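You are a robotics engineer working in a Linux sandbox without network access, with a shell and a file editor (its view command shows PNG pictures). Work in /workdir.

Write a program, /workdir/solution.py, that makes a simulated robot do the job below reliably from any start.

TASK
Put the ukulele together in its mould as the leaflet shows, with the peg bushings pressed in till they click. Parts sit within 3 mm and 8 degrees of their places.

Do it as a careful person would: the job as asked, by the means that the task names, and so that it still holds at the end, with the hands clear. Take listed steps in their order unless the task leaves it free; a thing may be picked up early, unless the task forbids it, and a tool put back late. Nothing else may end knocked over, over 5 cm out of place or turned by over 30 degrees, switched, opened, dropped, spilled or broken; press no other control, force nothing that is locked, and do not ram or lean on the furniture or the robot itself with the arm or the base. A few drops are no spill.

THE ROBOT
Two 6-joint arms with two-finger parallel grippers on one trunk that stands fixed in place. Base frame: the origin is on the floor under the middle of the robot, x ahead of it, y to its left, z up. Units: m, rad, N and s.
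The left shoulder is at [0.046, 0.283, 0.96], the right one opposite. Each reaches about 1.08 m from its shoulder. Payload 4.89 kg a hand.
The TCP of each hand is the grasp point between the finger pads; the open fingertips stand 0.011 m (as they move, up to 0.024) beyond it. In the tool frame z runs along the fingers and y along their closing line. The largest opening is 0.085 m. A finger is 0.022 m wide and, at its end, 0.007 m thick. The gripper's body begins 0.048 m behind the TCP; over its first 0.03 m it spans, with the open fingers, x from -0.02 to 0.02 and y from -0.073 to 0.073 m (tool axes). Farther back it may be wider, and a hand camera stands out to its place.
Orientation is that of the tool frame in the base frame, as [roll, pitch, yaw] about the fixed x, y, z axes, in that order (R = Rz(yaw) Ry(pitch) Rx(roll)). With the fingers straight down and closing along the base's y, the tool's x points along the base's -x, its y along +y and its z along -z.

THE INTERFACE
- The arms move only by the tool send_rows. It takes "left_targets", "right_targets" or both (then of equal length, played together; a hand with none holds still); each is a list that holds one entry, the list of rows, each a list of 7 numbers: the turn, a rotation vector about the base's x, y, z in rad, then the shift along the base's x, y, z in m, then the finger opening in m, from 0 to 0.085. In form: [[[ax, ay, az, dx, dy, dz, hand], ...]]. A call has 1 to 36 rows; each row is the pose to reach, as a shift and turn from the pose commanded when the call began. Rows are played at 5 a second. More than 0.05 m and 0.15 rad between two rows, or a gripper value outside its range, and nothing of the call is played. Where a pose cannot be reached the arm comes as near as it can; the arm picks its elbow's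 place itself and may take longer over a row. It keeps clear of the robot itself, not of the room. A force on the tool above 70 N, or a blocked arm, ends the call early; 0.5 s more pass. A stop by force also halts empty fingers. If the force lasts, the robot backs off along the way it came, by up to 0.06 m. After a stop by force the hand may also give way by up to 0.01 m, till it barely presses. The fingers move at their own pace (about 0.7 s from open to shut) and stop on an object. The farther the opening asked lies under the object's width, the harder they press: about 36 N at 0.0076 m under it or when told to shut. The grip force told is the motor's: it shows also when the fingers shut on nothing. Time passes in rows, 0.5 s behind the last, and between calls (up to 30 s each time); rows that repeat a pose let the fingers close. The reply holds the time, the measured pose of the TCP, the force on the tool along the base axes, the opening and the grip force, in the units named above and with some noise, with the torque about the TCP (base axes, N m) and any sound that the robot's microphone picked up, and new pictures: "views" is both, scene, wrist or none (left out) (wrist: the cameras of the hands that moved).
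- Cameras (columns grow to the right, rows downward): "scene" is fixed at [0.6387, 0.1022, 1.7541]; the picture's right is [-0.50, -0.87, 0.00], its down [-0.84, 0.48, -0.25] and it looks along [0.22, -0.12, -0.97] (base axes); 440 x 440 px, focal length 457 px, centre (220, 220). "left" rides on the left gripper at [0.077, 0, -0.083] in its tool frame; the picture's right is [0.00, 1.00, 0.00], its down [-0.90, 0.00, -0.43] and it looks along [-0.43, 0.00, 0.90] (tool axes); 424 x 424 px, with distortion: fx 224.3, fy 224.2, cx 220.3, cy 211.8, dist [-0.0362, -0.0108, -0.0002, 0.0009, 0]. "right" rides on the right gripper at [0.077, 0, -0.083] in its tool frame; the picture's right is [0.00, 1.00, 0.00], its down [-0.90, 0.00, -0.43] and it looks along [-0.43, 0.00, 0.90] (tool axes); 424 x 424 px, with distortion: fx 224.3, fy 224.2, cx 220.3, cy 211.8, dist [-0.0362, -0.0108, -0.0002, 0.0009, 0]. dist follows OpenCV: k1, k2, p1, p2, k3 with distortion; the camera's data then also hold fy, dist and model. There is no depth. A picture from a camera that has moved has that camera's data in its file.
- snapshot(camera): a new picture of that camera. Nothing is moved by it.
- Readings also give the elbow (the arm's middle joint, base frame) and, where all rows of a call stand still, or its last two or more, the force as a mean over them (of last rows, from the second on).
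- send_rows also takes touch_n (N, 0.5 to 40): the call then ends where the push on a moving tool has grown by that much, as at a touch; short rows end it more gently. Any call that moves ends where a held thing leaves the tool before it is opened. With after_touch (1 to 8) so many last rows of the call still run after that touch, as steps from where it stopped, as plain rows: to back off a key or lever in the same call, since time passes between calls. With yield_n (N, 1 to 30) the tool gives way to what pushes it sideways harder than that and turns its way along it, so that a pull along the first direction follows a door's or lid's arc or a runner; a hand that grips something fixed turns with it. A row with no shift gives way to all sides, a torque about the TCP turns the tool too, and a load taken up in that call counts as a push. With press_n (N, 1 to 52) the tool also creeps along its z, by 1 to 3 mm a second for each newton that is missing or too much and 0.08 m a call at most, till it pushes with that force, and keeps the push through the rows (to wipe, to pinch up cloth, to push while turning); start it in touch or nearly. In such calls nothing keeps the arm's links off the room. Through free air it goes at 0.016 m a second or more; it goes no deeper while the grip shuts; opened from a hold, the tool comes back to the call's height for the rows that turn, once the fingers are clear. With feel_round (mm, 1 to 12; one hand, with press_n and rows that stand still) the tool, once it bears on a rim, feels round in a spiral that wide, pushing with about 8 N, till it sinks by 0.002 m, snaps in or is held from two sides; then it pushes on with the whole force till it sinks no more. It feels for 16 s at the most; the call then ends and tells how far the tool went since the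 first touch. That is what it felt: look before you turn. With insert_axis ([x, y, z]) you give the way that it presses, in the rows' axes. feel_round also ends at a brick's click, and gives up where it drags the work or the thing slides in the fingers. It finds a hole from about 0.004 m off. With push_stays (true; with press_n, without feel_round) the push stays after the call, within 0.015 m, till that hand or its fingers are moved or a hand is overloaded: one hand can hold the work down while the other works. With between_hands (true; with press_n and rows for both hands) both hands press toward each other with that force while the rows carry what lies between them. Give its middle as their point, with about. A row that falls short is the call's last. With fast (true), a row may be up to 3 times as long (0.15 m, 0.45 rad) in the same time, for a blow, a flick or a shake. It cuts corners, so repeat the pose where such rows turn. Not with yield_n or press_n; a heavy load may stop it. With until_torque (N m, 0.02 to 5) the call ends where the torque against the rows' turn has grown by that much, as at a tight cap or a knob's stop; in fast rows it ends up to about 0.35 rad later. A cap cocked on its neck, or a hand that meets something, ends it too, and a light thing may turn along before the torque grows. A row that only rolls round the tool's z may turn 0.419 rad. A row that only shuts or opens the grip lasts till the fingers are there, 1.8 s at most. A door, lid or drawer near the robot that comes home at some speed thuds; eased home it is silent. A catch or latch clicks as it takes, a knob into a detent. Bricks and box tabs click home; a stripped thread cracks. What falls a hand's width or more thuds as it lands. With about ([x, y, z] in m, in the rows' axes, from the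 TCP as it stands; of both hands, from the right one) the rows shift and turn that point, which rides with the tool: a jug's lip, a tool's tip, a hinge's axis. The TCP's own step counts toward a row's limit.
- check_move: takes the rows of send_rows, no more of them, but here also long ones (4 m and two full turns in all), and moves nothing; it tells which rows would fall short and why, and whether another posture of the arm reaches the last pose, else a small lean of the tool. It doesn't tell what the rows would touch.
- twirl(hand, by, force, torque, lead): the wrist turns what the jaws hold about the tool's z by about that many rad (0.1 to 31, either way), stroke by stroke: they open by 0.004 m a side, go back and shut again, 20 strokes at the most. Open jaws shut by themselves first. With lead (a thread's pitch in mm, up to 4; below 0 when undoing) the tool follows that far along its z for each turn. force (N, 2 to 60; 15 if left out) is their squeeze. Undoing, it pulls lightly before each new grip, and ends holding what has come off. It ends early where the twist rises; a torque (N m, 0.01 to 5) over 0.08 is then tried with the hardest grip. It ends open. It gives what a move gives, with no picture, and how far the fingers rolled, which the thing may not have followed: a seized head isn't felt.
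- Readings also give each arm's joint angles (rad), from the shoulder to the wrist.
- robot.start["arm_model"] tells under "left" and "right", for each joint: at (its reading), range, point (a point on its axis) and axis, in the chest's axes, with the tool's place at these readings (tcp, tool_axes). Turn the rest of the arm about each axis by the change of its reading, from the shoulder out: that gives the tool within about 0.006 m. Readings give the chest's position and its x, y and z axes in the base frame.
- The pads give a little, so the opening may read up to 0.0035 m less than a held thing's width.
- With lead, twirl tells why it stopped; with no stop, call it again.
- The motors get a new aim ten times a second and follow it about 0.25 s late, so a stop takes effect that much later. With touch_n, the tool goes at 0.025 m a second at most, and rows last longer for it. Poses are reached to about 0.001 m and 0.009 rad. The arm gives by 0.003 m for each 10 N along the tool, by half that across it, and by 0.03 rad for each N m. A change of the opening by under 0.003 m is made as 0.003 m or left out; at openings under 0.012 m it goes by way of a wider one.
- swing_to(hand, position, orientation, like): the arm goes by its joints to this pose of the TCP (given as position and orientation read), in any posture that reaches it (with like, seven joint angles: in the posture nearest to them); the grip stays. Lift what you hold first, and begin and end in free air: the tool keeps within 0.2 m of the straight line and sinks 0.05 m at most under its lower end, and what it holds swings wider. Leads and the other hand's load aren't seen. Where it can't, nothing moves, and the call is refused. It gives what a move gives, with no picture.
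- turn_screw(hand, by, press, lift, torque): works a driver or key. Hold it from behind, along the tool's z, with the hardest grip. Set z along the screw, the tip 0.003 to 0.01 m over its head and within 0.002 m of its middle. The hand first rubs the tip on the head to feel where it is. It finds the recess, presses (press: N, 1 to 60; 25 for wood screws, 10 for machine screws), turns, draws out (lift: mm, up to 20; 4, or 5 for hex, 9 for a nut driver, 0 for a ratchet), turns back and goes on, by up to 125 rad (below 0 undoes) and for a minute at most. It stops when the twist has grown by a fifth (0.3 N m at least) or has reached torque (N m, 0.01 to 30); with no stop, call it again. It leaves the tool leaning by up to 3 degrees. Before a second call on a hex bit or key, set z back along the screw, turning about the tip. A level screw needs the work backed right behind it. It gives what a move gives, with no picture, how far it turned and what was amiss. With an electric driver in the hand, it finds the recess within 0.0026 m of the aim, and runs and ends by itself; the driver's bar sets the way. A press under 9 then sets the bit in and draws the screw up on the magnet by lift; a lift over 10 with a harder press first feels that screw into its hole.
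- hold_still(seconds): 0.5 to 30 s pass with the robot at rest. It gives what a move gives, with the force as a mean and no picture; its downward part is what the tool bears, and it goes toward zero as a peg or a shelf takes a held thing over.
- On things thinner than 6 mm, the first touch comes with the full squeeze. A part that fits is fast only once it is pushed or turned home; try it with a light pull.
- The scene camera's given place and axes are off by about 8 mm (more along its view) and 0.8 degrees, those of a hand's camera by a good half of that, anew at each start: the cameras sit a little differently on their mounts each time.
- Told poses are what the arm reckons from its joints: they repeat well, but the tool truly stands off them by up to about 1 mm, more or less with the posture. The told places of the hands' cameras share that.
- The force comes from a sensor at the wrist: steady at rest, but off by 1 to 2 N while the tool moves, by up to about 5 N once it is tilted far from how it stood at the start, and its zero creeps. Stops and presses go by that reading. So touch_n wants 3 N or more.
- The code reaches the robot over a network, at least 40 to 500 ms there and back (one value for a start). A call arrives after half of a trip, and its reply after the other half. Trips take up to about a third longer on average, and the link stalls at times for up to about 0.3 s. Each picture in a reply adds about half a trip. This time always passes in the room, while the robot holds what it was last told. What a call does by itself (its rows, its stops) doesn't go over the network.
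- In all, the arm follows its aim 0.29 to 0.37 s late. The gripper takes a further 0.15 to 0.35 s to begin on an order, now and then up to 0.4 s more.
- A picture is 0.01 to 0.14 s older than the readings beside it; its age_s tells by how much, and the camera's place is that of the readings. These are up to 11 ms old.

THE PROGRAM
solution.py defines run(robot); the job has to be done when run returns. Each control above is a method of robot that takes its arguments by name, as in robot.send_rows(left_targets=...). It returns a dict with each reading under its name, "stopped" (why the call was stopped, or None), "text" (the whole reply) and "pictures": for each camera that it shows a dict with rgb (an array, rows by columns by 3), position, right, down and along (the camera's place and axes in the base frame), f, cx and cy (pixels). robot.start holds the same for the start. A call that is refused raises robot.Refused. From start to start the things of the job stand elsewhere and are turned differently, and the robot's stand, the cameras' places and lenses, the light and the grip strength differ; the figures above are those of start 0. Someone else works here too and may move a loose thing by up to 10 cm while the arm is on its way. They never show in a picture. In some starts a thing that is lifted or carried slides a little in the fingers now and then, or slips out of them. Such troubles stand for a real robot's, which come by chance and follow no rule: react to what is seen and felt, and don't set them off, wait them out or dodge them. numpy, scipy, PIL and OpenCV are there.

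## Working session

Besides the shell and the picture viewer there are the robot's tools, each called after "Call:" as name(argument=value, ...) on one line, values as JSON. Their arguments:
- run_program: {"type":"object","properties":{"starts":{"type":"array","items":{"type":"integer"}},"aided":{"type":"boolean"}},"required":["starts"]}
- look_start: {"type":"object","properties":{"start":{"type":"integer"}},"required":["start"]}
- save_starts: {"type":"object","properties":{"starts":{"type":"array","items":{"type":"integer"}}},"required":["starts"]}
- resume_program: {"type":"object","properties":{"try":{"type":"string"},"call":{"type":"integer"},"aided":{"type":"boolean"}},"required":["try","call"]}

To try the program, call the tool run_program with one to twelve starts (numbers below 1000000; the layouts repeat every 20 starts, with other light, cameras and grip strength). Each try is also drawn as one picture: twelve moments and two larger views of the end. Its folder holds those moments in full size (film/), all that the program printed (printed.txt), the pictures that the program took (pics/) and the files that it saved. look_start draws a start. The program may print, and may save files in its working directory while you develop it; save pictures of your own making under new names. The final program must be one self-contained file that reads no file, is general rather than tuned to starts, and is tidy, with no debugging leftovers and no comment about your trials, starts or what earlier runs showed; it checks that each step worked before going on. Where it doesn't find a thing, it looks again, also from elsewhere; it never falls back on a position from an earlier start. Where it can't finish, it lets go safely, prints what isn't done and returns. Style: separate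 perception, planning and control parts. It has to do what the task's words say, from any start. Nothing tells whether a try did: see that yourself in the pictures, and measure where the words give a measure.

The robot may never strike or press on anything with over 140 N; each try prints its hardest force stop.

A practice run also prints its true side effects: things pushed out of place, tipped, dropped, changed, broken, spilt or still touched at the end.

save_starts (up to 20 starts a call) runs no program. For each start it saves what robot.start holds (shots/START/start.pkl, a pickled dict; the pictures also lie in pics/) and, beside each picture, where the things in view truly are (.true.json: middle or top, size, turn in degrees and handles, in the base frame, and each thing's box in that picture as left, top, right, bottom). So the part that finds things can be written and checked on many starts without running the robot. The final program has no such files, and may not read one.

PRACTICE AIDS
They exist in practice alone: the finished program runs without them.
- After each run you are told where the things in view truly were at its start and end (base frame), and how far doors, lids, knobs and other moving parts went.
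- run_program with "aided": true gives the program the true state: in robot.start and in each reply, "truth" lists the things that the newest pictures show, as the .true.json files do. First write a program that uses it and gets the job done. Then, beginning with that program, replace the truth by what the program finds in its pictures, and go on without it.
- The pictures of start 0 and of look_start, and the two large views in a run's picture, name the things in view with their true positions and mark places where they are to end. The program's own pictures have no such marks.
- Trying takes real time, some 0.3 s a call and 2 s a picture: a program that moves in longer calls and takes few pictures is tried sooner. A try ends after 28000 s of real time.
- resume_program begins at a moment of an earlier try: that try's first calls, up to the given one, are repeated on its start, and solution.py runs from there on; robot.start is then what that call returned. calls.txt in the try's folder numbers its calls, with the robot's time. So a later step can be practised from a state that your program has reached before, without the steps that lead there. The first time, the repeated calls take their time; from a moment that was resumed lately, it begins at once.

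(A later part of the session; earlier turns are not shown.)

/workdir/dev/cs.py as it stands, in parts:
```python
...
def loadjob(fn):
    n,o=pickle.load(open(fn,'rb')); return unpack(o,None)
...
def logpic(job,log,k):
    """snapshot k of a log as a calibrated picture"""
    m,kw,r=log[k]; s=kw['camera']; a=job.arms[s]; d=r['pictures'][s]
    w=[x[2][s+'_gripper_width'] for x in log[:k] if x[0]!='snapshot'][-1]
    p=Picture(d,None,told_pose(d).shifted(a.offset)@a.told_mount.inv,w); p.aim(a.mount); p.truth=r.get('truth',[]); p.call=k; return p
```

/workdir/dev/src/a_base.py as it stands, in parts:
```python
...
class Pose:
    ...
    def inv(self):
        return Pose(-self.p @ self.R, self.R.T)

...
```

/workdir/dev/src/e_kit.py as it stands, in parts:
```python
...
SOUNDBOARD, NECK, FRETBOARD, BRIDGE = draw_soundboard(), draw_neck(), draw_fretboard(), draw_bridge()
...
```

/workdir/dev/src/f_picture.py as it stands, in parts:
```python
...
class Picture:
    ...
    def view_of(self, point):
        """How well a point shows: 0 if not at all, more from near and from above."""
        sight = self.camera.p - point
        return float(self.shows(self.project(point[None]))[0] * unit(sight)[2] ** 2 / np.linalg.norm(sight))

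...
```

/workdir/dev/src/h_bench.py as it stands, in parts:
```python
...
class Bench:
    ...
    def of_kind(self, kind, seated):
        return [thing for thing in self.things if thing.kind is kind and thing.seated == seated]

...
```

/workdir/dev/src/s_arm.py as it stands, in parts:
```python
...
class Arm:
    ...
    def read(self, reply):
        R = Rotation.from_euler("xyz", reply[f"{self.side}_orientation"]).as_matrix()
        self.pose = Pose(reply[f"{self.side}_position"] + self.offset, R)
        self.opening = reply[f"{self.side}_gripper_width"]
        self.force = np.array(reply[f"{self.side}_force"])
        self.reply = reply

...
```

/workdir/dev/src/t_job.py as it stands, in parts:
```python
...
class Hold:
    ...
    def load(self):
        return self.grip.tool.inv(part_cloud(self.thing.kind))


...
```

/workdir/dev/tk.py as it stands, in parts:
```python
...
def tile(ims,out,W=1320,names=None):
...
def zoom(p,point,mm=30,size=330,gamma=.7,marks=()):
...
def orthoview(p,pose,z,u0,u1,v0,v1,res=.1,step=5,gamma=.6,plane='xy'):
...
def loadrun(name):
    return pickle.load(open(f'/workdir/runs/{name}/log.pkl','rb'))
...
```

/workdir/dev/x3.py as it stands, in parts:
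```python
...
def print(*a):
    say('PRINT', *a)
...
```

```bash
cd /workdir; cat > dev/k1.py <<'E'
exec(open('/workdir/dev/cs.py').read())
job=loadjob('/workdir/runs/039_start133/state00.pkl'); st,log=loadrun('039_start133')
ks=[k for k,e in enumerate(log) if e[0]=='snapshot'][:10]
ims=[Image.fromarray(np.uint8(logpic(job,log,k).rgb)) for k in (ks[0],ks[2],ks[3],ks[5],ks[6])]
tile([Image.fromarray(st['pictures']['scene']['rgb'])]+ims,'a',W=1300)
E
python dev/k1.py
```

```text
(no output)
```

View /workdir/v/a.png

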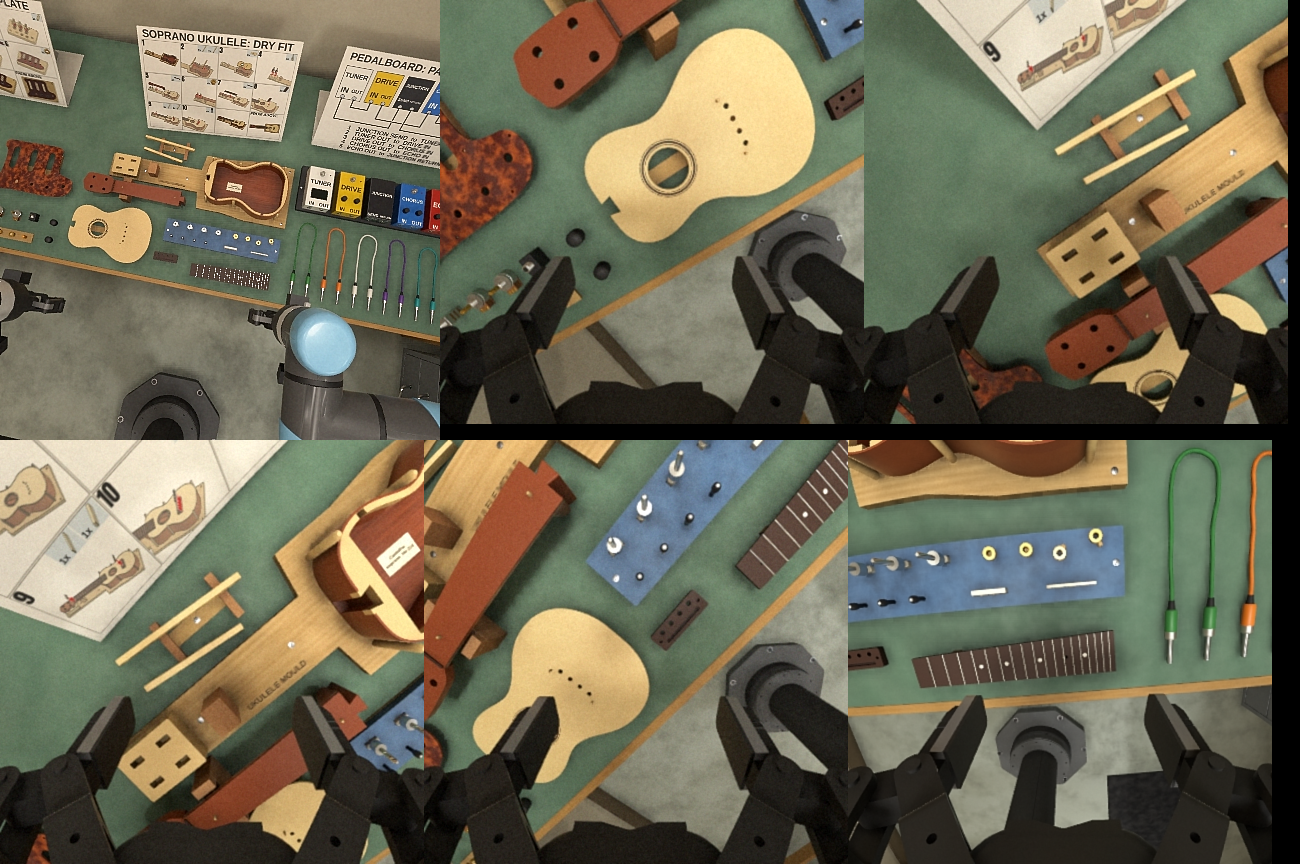

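```bash
cd /workdir; cat > dev/k2.py <<'E'
exec(open('/workdir/dev/cs.py').read())
ims=[];names=[]
def best(run,name,cond,n=2,mm=32):
    job=loadjob(f'/workdir/runs/039_start{run}/state00.pkl'); st,log=loadrun(f'039_start{run}')
    out=[]
    for k,e in enumerate(log):
        if e[0]=='snapshot' and k>25:
            for t in e[2].get('truth',[]):
                if name in t['name'] and cond(t):
                    p=logpic(job,log,k); c=np.array(t['centre']); out.append((p.view_of(c),k,p,c))
    out.sort(key=lambda o:-o[0]); seen=[]
    for v,k,p,c in out:
        if all(np.linalg.norm(p.camera.p-s)>.04 for s in seen) and len(seen)<n:
            seen.append(p.camera.p); ims.append(zoom(p,c,mm,260)); names.append(f'{run} {k} d{np.linalg.norm(p.camera.p-c):.2f}')
best(120,'tuning',lambda t:t['tilt']>60,3); best(121,'tuning',lambda t:t['tilt']>60,2); best(139,'tuning',lambda t:t['tilt']>60,2)
best(127,'bridge pin',lambda t:t['tilt']>60 and t['centre'][2]<.76,2,22); best(134,'bridge pin',lambda t:t['tilt']>60,1,22)
best(129,'nut',lambda t:t['centre'][0]<.8,1,24);best(129,'saddle',lambda t:t['centre'][0]<.8,1,28)
job=loadjob(f'/workdir/runs/039_start127/state00.pkl'); st,log=loadrun(f'039_start127')
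for c,k0 in (((.757,.241,.75),250),((.70,-.13,.75),396),((.885,.24,.76),396)):
    c=np.array(c); P=sorted([logpic(job,log,k) for k,e in enumerate(log) if e[0]=='snapshot' and k>k0],key=lambda p:-p.view_of(c)-p.view_of(c+Y*.08)-p.view_of(c-Y*.08))
    ims.append(zoom(P[0],c,130,260)); names.append(P[0].call)
tile(ims,'a',W=1300,names=names)
E
python dev/k2.py; python - <<'E'
import json
for t in json.load(open('/workdir/shots/0/pics/000_scene.true.json')) if __import__('os').path.exists('/workdir/shots/0/pics/000_scene.true.json') else []:
    if isinstance(t,dict) and -.3<t.get('centre',[0,9])[1]<.45: print(t['name'],t['centre'],t.get('size'))
E
ls shots/0/pics
```

```text
000_left.json
000_left.png
000_left.true.json
000_right.json
000_right.png
000_right.true.json
000_scene.json
000_scene.png
000_scene.true.json
```

View /workdir/v/a.png

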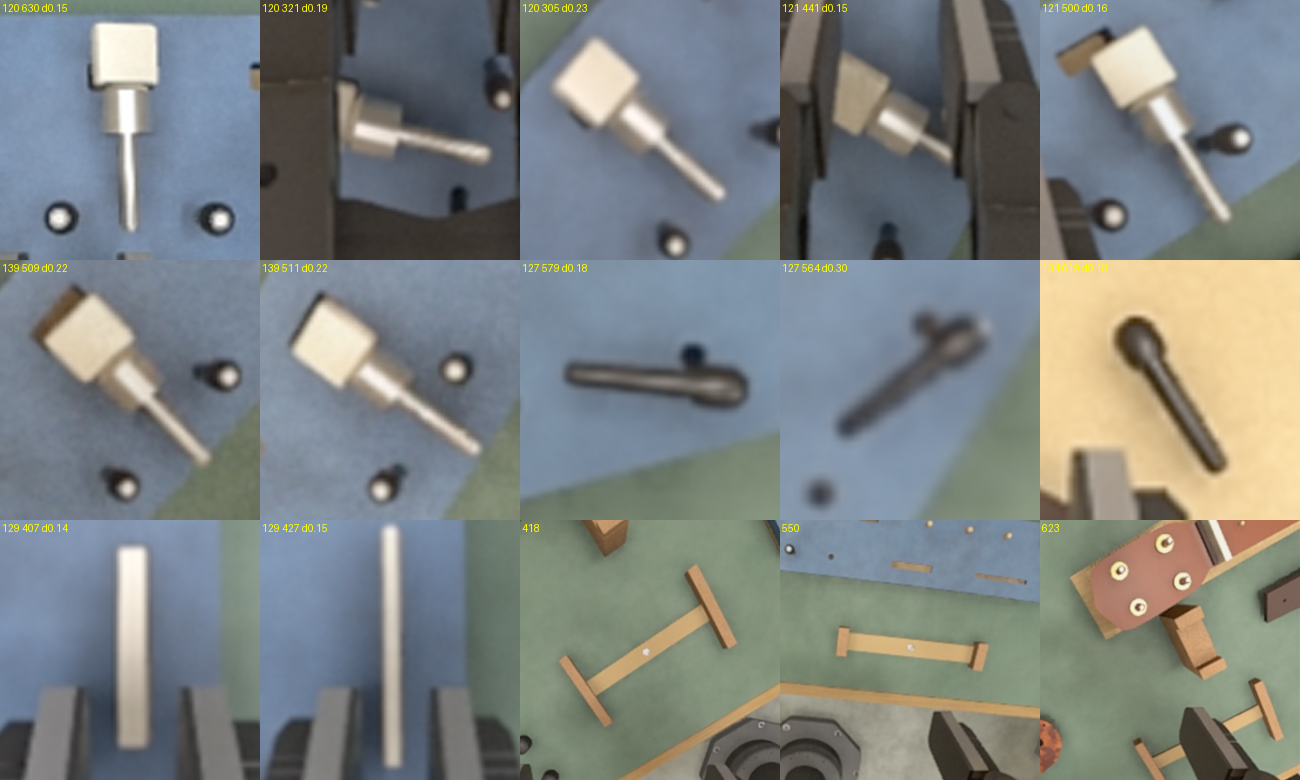

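```bash
cd /workdir; python - <<'E'
import json
for s in (0,7,13):
    d=json.load(open(f'/workdir/shots/{s}/pics/000_scene.true.json'))
    d=d if isinstance(d,list) else list(d.values())[0]
    print(s)
    for t in d:
        c=t.get('centre') or t.get('middle') or t.get('top')
        if -.36<c[1]<.5 and not any(w in t['name'] for w in ('peg','pin')) and (s==0 or any(w in t['name'] for w in ('rack','stand','rest','riser','cradle','board','leaf','card'))): print('  ',t['name'],c,t.get('size'),t.get('yaw',t.get('turn')))
E
cat > dev/k3.py <<'E'
exec(open('/workdir/dev/cs.py').read())
job=loadjob(f'/workdir/runs/039_start127/state00.pkl'); st,log=loadrun(f'039_start127'); b=job.bench
sb,fb,nk=[b.of_kind(k,False)[0].pose for k in (SOUNDBOARD,FRETBOARD,NECK)]
for p in (sb,fb,nk): print(p.p,np.degrees(p.yaw))
ims=[orthoview(logpic(job,log,418),sb,0,30,220,-55,55,res=.3,step=10),orthoview(logpic(job,log,550),fb,0,-95,95,-30,30,res=.3,step=10)]
c=nk(np.array([-.175,0,.03]))
P=sorted([logpic(job,log,k) for k,e in enumerate(log) if e[0]=='snapshot' and k>330],key=lambda p:-p.view_of(c))
print([(p.call,(nk.inv(p.camera.p)*1e3).round()) for p in P[:8]])
ims+=[orthoview(p,nk,40,-215,-125,-45,45,res=.25,step=10) for p in P[:3]]
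tile(ims,'a',W=1300)
E
python dev/k3.py
```

```text
0
[0.76 0.36 0.75] -91.85377877345643
[ 0.7  -0.13  0.75] -90.04731344817125
[0.89 0.06 0.74] -89.98008830816782
[(623, array([-232.,   87.,  252.])), (420, array([-232.,   87.,  252.])), (568, array([-234.,   86.,  252.])), (404, array([-233.,   87.,  252.])), (418, array([-223., -113.,  251.])), (398, array([-70.,  21., 306.])), (570, array([-140.,  152.,  252.])), (406, array([-140.,  152.,  251.]))]Traceback (most recent call last):
  File "<stdin>", line 6, in <module>
TypeError: 'float' object is not iterable
```

View /workdir/v/a.png

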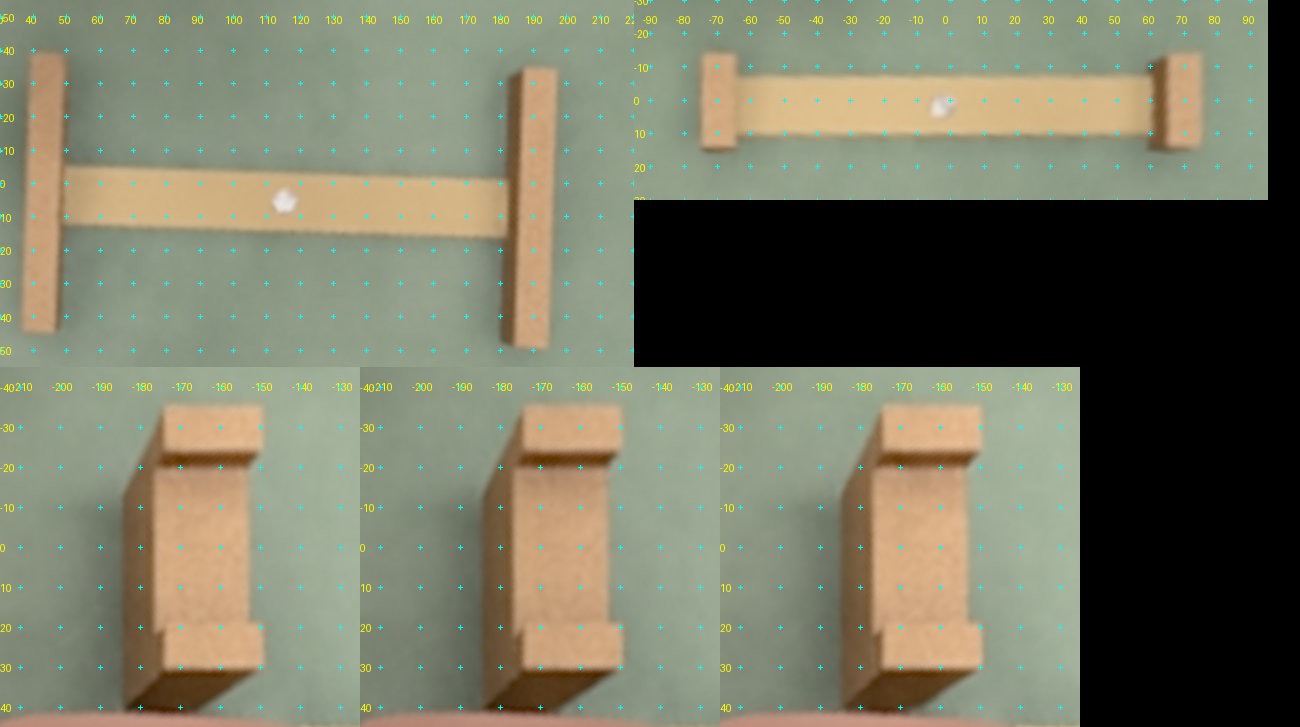

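```bash
cd /workdir/runs; for s in 121 131 136 137 129; do echo == $s; awk '/^STEP 2/{exit} {print}' 039_start$s/trace.txt | grep -E -A12 'plan (left|right)' | grep -vE 'measure_h|relocate|look_for|TRUTH' | sed -E 's/ +/ /g; s/up\[[^]]*\]//' | cut -c1-120 | grep -E 'plan' ; awk '/^STEP 2/{exit} {print}' 039_start$s/trace.txt | grep -E -B1 -A3 'asked -5\.[01]|seated' | grep -E 'asked -5|seated|PRINT' | sed -E 's/ +/ /g' | cut -c1-120; done
```

```text
== 121
 plan right short brace [1046.3 360.2 742.8] yaw-211.3  | A [ 0 40] w11 lean38 az59 | A [ 0 -10] w7 lean26 az-0 call 187
 plan right short brace [992.3 319.5 742.8] yaw-97.5  | B [ 0 -40] w11 lean2 az173 | A [0 0] w7 lean26 az-0 call 204
 plan right long brace [996.5 311.8 742.2] yaw24.1  | B [ 0 60] w11 lean2 az116 | A [0 0] w7 lean26 az-0 call 281
 plan right long brace [ 644.6 -134. 742.5] yaw0.1  | B [ 0 -60] w11 lean18 az90 | A [0 0] w7 lean26 az-0 call 338
 feel 3.0 asked -5.1 went [ 0.4 0.1 -4.5] False F [1.5 0. 1.2] w 0.0068
 feel 3.0 asked -5.0 went [-0.1 -0.1 0. ] True F [2.3 1.2 1.7] w 0.0068
 measure_seated [-0.16 0.6 -0.39 0.12 -0.02 1.93] m0.94 a1.00 n155
 feel 3.0 asked -5.1 went [ 0.1 -0.4 -5.5] False F [1.3 2. 0. ] w 0.0068
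 feel 3.0 asked -5.0 went [-0.6 0. -3.8] True F [1.4 0.8 1.8] w 0.0068
 measure_seated [-0.37 -0. 0.3 0.44 0.04 -1.68] m0.97 a0.50 n183
PRINT long brace: the long brace is not in its place
== 131
 plan left short brace [990.8 326.8 744.8] yaw23.9  | A [0 0] w7 lean30 az-66 | A [0 0] w7 lean30 az0 call 37
 plan right long brace [998.3 312.1 743.2] yaw24.0  | B [ 0 60] w11 lean2 az114 | A [0 0] w7 lean26 az0 call 145
 plan right long brace [645.4 104.6 743.2] yaw-180.1  | B [ 0 -40] w11 lean2 az90 | A [0 0] w7 lean26 az0 call 205
 plan right long brace [642.2 191. 743.1] yaw-180.1  | B [ 0 60] w11 lean42 az90 | A [0 0] w7 lean26 az0 call 219
 feel 3.0 asked -5.1 went [ 0.4 0. -5.4] False F [-0.9 -2.6 1.3] w 0.0069
 feel 3.0 asked -5.0 went [-0.1 -0.2 -4.4] False F [ 1.1 -2.6 4.6] w 0.0069
 measure_seated [ 0.88 0.52 0.25 0.99 0.12 -8.48] m0.97 a0.71 n155
 feel 3.0 asked -5.1 went [ 0.1 -0.1 -4.4] False F [-4.7 1.8 1.6] w 0.0069
 feel 3.0 asked -5.0 went [-0.2 0.2 -4.1] True F [-2. 1.2 -0.1] w 0.0069
 measure_seated [-0.04 0.57 0.02 0.65 -0.01 -6.45] m0.96 a0.59 n185
PRINT long brace: the long brace is not in its place
== 136
 plan left short brace [989.9 327.1 745.6] yaw24.0  | A [0 0] w7 lean30 az-66 | A [0 0] w7 lean30 az-0 call 37
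 plan right long brace [1085.5 106.1 750. ] yaw32.6  | A [ 0 60] w7 lean46 az-57 | A [0 0] w7 lean34 az-0 call 70
 feel 3.0 asked -5.1 went [-0.3 0.1 -5. ] False F [-0.7 1. 1.5] w 0.0067
 feel 3.0 asked -5.0 went [-0.1 0.1 -2.6] True F [0.1 1.4 0.3] w 0.0067
 measure_seated [ -0.07 -0.02 0.41 0.12 0.04 -10.7 ] m0.90 a0.79 n155
 feel 3.0 asked -5.1 went [ 0. 0.1 -5.1] False F [-0.4 -0.1 0.4] w 0.0067
 feel 3.0 asked -5.0 went [ 0. -0.2 -4.7] False F [ 0.4 0.1 -1.9] w 0.0067
 measure_seated [-0.29 -0.64 0.36 -0.03 -0.14 1.67] m0.98 a0.99 n178
== 137
 plan left short brace [988.6 327.6 745.6] yaw23.9  | A [0 0] w7 lean30 az-66 | A [0 0] w7 lean30 az-0 call 93
 plan right long brace [995. 311.5 745.6] yaw23.7  | A [ 0 60] w7 lean46 az-66 | A [0 0] w7 lean38 az-0 call 141
 feel 3.0 asked -5.1 went [ 0.2 -0.2 -4.7] False F [-0.3 0.7 -0.4] w 0.0068
 feel 3.0 asked -5.0 went [ 0. -0.1 -4.7] False F [-1.1 -0.2 -0.6] w 0.0068
 measure_seated [ 0.49 0.28 -0.69 0.6 -0.05 0.11] m1.00 a1.00 n155
 feel 3.0 asked -5.1 went [ 0. 0.2 -5. ] False F [0.8 0.9 1.1] w 0.0068
 feel 3.0 asked -5.0 went [-0.1 -0.3 -5.1] False F [0.8 0.4 1.3] w 0.0068
 measure_seated [-0.21 -0.16 -0.22 -0.42 0.03 -1.6 ] m0.98 a0.99 n180
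== 129
 plan left short brace [989.5 326.2 745.2] yaw24.0  | A [0 0] w7 lean30 az-66 | A [0 0] w7 lean30 az-0 call 65
 plan right long brace [996.4 311. 745.4] yaw24.0  | A [ 0 60] w7 lean46 az-66 | A [0 0] w7 lean38 az-0 call 99
 plan right long brace [1035.2 362.1 745.4] yaw26.2  | A [ 0 60] w7 lean46 az-64 | A [0 0] w7 lean38 az-0 call 109
 feel 3.0 asked -5.1 went [ 0. 0.1 -5.1] False F [-1.4 -2.1 1. ] w 0.0068
 feel 3.0 asked -5.0 went [-0.8 -0.4 -5.1] False F [-0.4 -2.4 0.9] w 0.0068
 measure_seated [-0.28 0.16 -0.64 0.28 0.04 0.87] m0.97 a0.99 n155
 feel 3.0 asked -5.1 went [ 0.1 0. -5.2] False F [ 0.2 1.1 -1.8] w 0.0068
 feel 3.0 asked -5.0 went [ 0.2 -0.1 -3.1] True F [ 1.6 0.5 -2.1] w 0.0068
 measure_seated [ 0.18 -0.66 -0.05 -0.44 0.02 -0.11] m0.98 a0.99 n175
```

```bash
cd /workdir/runs; for s in 131 121; do echo == $s; awk '/^STEP 2/{exit} /^STEP 1/{p=1} p{print}' 039_start$s/trace.txt | grep -vE 'measure_h|relocate|TRUTH|shove' | sed -E 's/ +/ /g; s/up\[[^]]*\]//' | cut -c1-150 | awk '/plan right/{q=1} q{print}' | head -42; done
```

```text
== 131
 plan right long brace [998.3 312.1 743.2] yaw24.0  | B [ 0 60] w11 lean2 az114 | A [0 0] w7 lean26 az0 call 145
 feel 4 asked -11.0 went [ 0. -0.1 -11.2] False F [0.3 0.2 0.4] w 0.0204
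 fingers 0.0 11.700000000000001 F [0.2 0. 0.5]
 sight moved [ 2.75 -1.23 -1.84] [ 1.24 -0.55 1.42] ('truth', [-2.2, 1.0, 2.2], 132, 48)
 fingers 0.0 7.2 F [-6.4 2.3 5.7]
 fingers 20.0 20.400000000000002 F [-1.2 -2.7 0.9]
 sight moved [ 2. -1.48 -0.44] [-0.08 0.93 -0.18] ('truth', [-0.3, -0.9, 0.1], 180, 1)
 settle 3 [-0.42 -0.28 -0.24 -0.42 -0.26 -0.41]
 feel 3.0 asked -5.1 went [ 0.1 -0.1 -4.4] False F [-4.7 1.8 1.6] w 0.0069
 feel 3.0 asked -5.0 went [-0.2 0.2 -4.1] True F [-2. 1.2 -0.1] w 0.0069
 fingers 12.9 12.9 F [-2.2 0.7 -0.6]
 measure_seated [-0.04 0.57 0.02 0.65 -0.01 -6.45] m0.96 a0.59 n185
PRINT long brace: the long brace is not in its place
 fingers 18.9 18.9 F [-0.3 1.1 -0.4]
 look_for [ 960.25 -183.08 797.92] ['long brace [ 946. -254.1 755.2] yaw-90.3 ']
 feel 3.0 asked -12.0 went [ -0.5 0.3 -12.5] False F [-0.9 -3.4 1.5] w 0.0
 look_for [ 842.93 -259.59 755.23] ['long brace [645.4 104.6 743.2] yaw-180.1 ']
 plan right long brace [645.4 104.6 743.2] yaw-180.1  | B [ 0 -40] w11 lean2 az90 | A [0 0] w7 lean26 az0 call 205
 feel 4 asked -11.2 went [ 0.2 0.4 -11.6] False F [ 0.6 -0.2 0.7] w 0.0207
 fingers 0.0 0.0 F [ 0.8 -0.3 0.9]
PRINT long brace: the fingers missed the long brace
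 fingers 12.0 12.0 F [ 0.6 -0.1 0.6]
 look_for [642.27 102.75 742.79] ['long brace [642.2 191. 743.1] yaw-180.1 ']
 plan right long brace [642.2 191. 743.1] yaw-180.1  | B [ 0 60] w11 lean42 az90 | A [0 0] w7 lean26 az0 call 219
 feel 4 asked -11.0 went [ -0.1 0. -11.6] False F [1.8 0.9 0.1] w 0.0213
 fingers 0.0 0.0 F [2.1 0.7 0.1]
PRINT long brace: the fingers missed the long brace
 fingers 12.0 12.0 F [2. 0.4 0.1]
PRINT TROUBLE 1 the long brace could not be put in
== 121
 plan right long brace [996.5 311.8 742.2] yaw24.1  | B [ 0 60] w11 lean2 az116 | A [0 0] w7 lean26 az-0 call 281
 feel 4 asked -11.3 went [ 0. 0.2 -11.7] False F [-0.6 0.5 0.3] w 0.0209
 fingers 0.0 11.5 F [-0.7 0.5 0.3]
 sight moved [ 0.81 -0.59 -0.82] [ 0.49 -0.16 0.65] ('truth', [-1.6, 0.1, 1.8], 48, 48)
 fingers 0.0 7.2 F [-2.7 1.5 -1.9]
 fingers 20.0 20.5 F [-1.1 -0.7 0.8]
 sight moved [-0.58 0.48 0.32] [-0.85 0.69 0.1 ] ('truth', [0.5, 0.0, -0.1], 0, 1)
 settle 0 [ 0.06 -0.19 0.39 0.06 -0.2 0.61]
 feel 3.0 asked -5.1 went [ 0.1 -0.4 -5.5] False F [1.3 2. 0. ] w 0.0068
 feel 3.0 asked -5.0 went [-0.6 0. -3.8] True F [1.4 0.8 1.8] w 0.0068
 fingers 12.8 13.0 F [2.2 1.1 0.7]
 measure_seated [-0.37 -0. 0.3 0.44 0.04 -1.68] m0.97 a0.50 n183
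PRINT long brace: the long brace is not in its place
 fingers 19.0 18.700000000000003 F [1.7 0.3 0.5]
 look_for [ 959.52 -183. 797.65] ['long brace [ 945.7 -252.5 754.6] yaw-90.2 ']
 feel 3.0 asked -12.0 went [ -0.1 0.2 -12. ] False F [-0.7 -1.9 1.6] w 0.0
 look_for [ 840.58 -259.11 754.67] ['long brace [ 644.6 -134. 742.5] yaw0.1 ']
 plan right long brace [ 644.6 -134. 742.5] yaw0.1  | B [ 0 -60] w11 lean18 az90 | A [0 0] w7 lean26 az-0 call 338
 feel 4 asked -11.2 went [ 0. -0.2 -10.6] False F [0.6 0.2 1. ] w 0.0209
 fingers 0.0 0.0 F [0.4 0.1 1.2]
PRINT long brace: the fingers missed the long brace
 fingers 12.0 11.9 F [0.6 0.4 1.2]
PRINT TROUBLE 1 the long brace could not be put in
```

```bash
cd /workdir/runs; for s in 127 129 134 136 137 138; do grep -A9 'plan .* tuning' 039_start$s/trace.txt | grep -E 'plan|fingers 0.0' | sed -E 's/ +/ /g; s/up\[[^]]*\]//' | awk '/plan/{printf "%s %s %s %s ",$(NF-4),$(NF-3),$(NF-2),""} /fingers/{printf "w=%.1f; ",$3}'; echo; done; cat ../dev/c9.py; python3 - <<'E'
import json
for s in (0,3,7,13):
    d=json.load(open(f'/workdir/shots/{s}/pics/000_scene.true.json'))
    d=[v for v in d.values() if isinstance(v,list) and v and isinstance(v[0],dict)][0]
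    print(s,[(t['name'],t['centre'],t['yaw']) for t in d if any(w in t['name'] for w in ('soundb','fretb')) ])
print([(t['name'],t['centre'][:2],t['size']) for t in d if not any(w in t['name'] for w in ('peg','pin','brace','soundb','fretb')) and -.4<t['centre'][1]<.6])
E
```

```text
w13 lean26 az-45  w=12.3; w13 lean26 az-30  w=12.7; w13 lean18 az-60  w=12.7; w13 lean26 az-30  w=12.7; 
w13 lean26 az-45  w=12.4; w13 lean26 az-15  w=12.4; w13 lean22 az-30  w=12.8; w13 lean14 az-30  w=12.8; 
w13 lean26 az-45  w=12.5; w13 lean26 az-15  w=12.5; w13 lean22 az-30  w=12.7; w13 lean26 az-30  w=12.7; 

w13 lean26 az-45  w=12.4; w13 lean26 az-30  w=12.8; w13 lean22 az-75  w=12.4; w13 lean22 az-30  w=12.8; 

from cs import *
last=None;N=0
for n,(pic,kind,exp,pt),r in cases('039_*','measure_held',range(20)):
    new=last is None or last[0]!=n or pic.call-last[1]>16 or kind in BRACES; last=(n,pic.call)
    m=exp(kind.middle); T=[t for t in pic.truth if kind.name.split()[-1] in t['name'].split()[-1]]; T=sorted(T,key=lambda t:np.linalg.norm(t['centre']-m))
    if not T or not new: continue
    t=T[0]; d=(t['centre']-m)*1e3; N+=1
    if np.linalg.norm(d)>25: continue
    across, up = pic.tool.R[:, 1], way_out(pic.tool); loc=d@np.c_[np.cross(across, up), across, up]; dt=t['tilt']-np.degrees(exp.tilt)
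    if np.abs(loc[:2]).max()>2 or abs(loc[2])>4 or abs(dt)>3.5: print(n,pic.call,kind.name,'slide',loc.round(1),'tilt',t['tilt'],'exp %.0f'%np.degrees(exp.tilt),'| fit err',None if r is None else ((t['centre']-r(kind.middle))*1e3).round(1),r and round(np.degrees(r.tilt)))
print(N)
0 [('soundboard', [0.757, 0.241, 0.756], -90.0), ('fretboard', [0.701, -0.131, 0.754], -90.0)]
3 [('soundboard', [0.757, 0.241, 0.756], -90.0), ('fretboard', [0.699, -0.129, 0.754], -97.0)]
7 [('soundboard', [0.752, 0.241, 0.756], -92.0), ('fretboard', [0.701, -0.131, 0.754], -90.0)]
13 [('soundboard', [0.757, 0.241, 0.756], -90.0), ('fretboard', [0.698, -0.128, 0.754], -88.0)]
[('ukulele neck', [0.885, 0.194], [0.301, 0.057, 0.056]), ('bridge', [0.715, 0.066], [0.024, 0.07, 0.008]), ('string nut', [0.777, -0.115], [0.005, 0.036, 0.009]), ('saddle', [0.777, -0.2], [0.003, 0.05, 0.011]), ('dome knob', [0.697, 0.414], [0.019, 0.019, 0.018]), ('green plug', [0.715, -0.308], [0.013, 0.013, 0.073]), ('green plug', [0.715, -0.352], [0.013, 0.013, 0.073]), ('dome knob', [0.749, 0.414], [0.019, 0.019, 0.018])]
```

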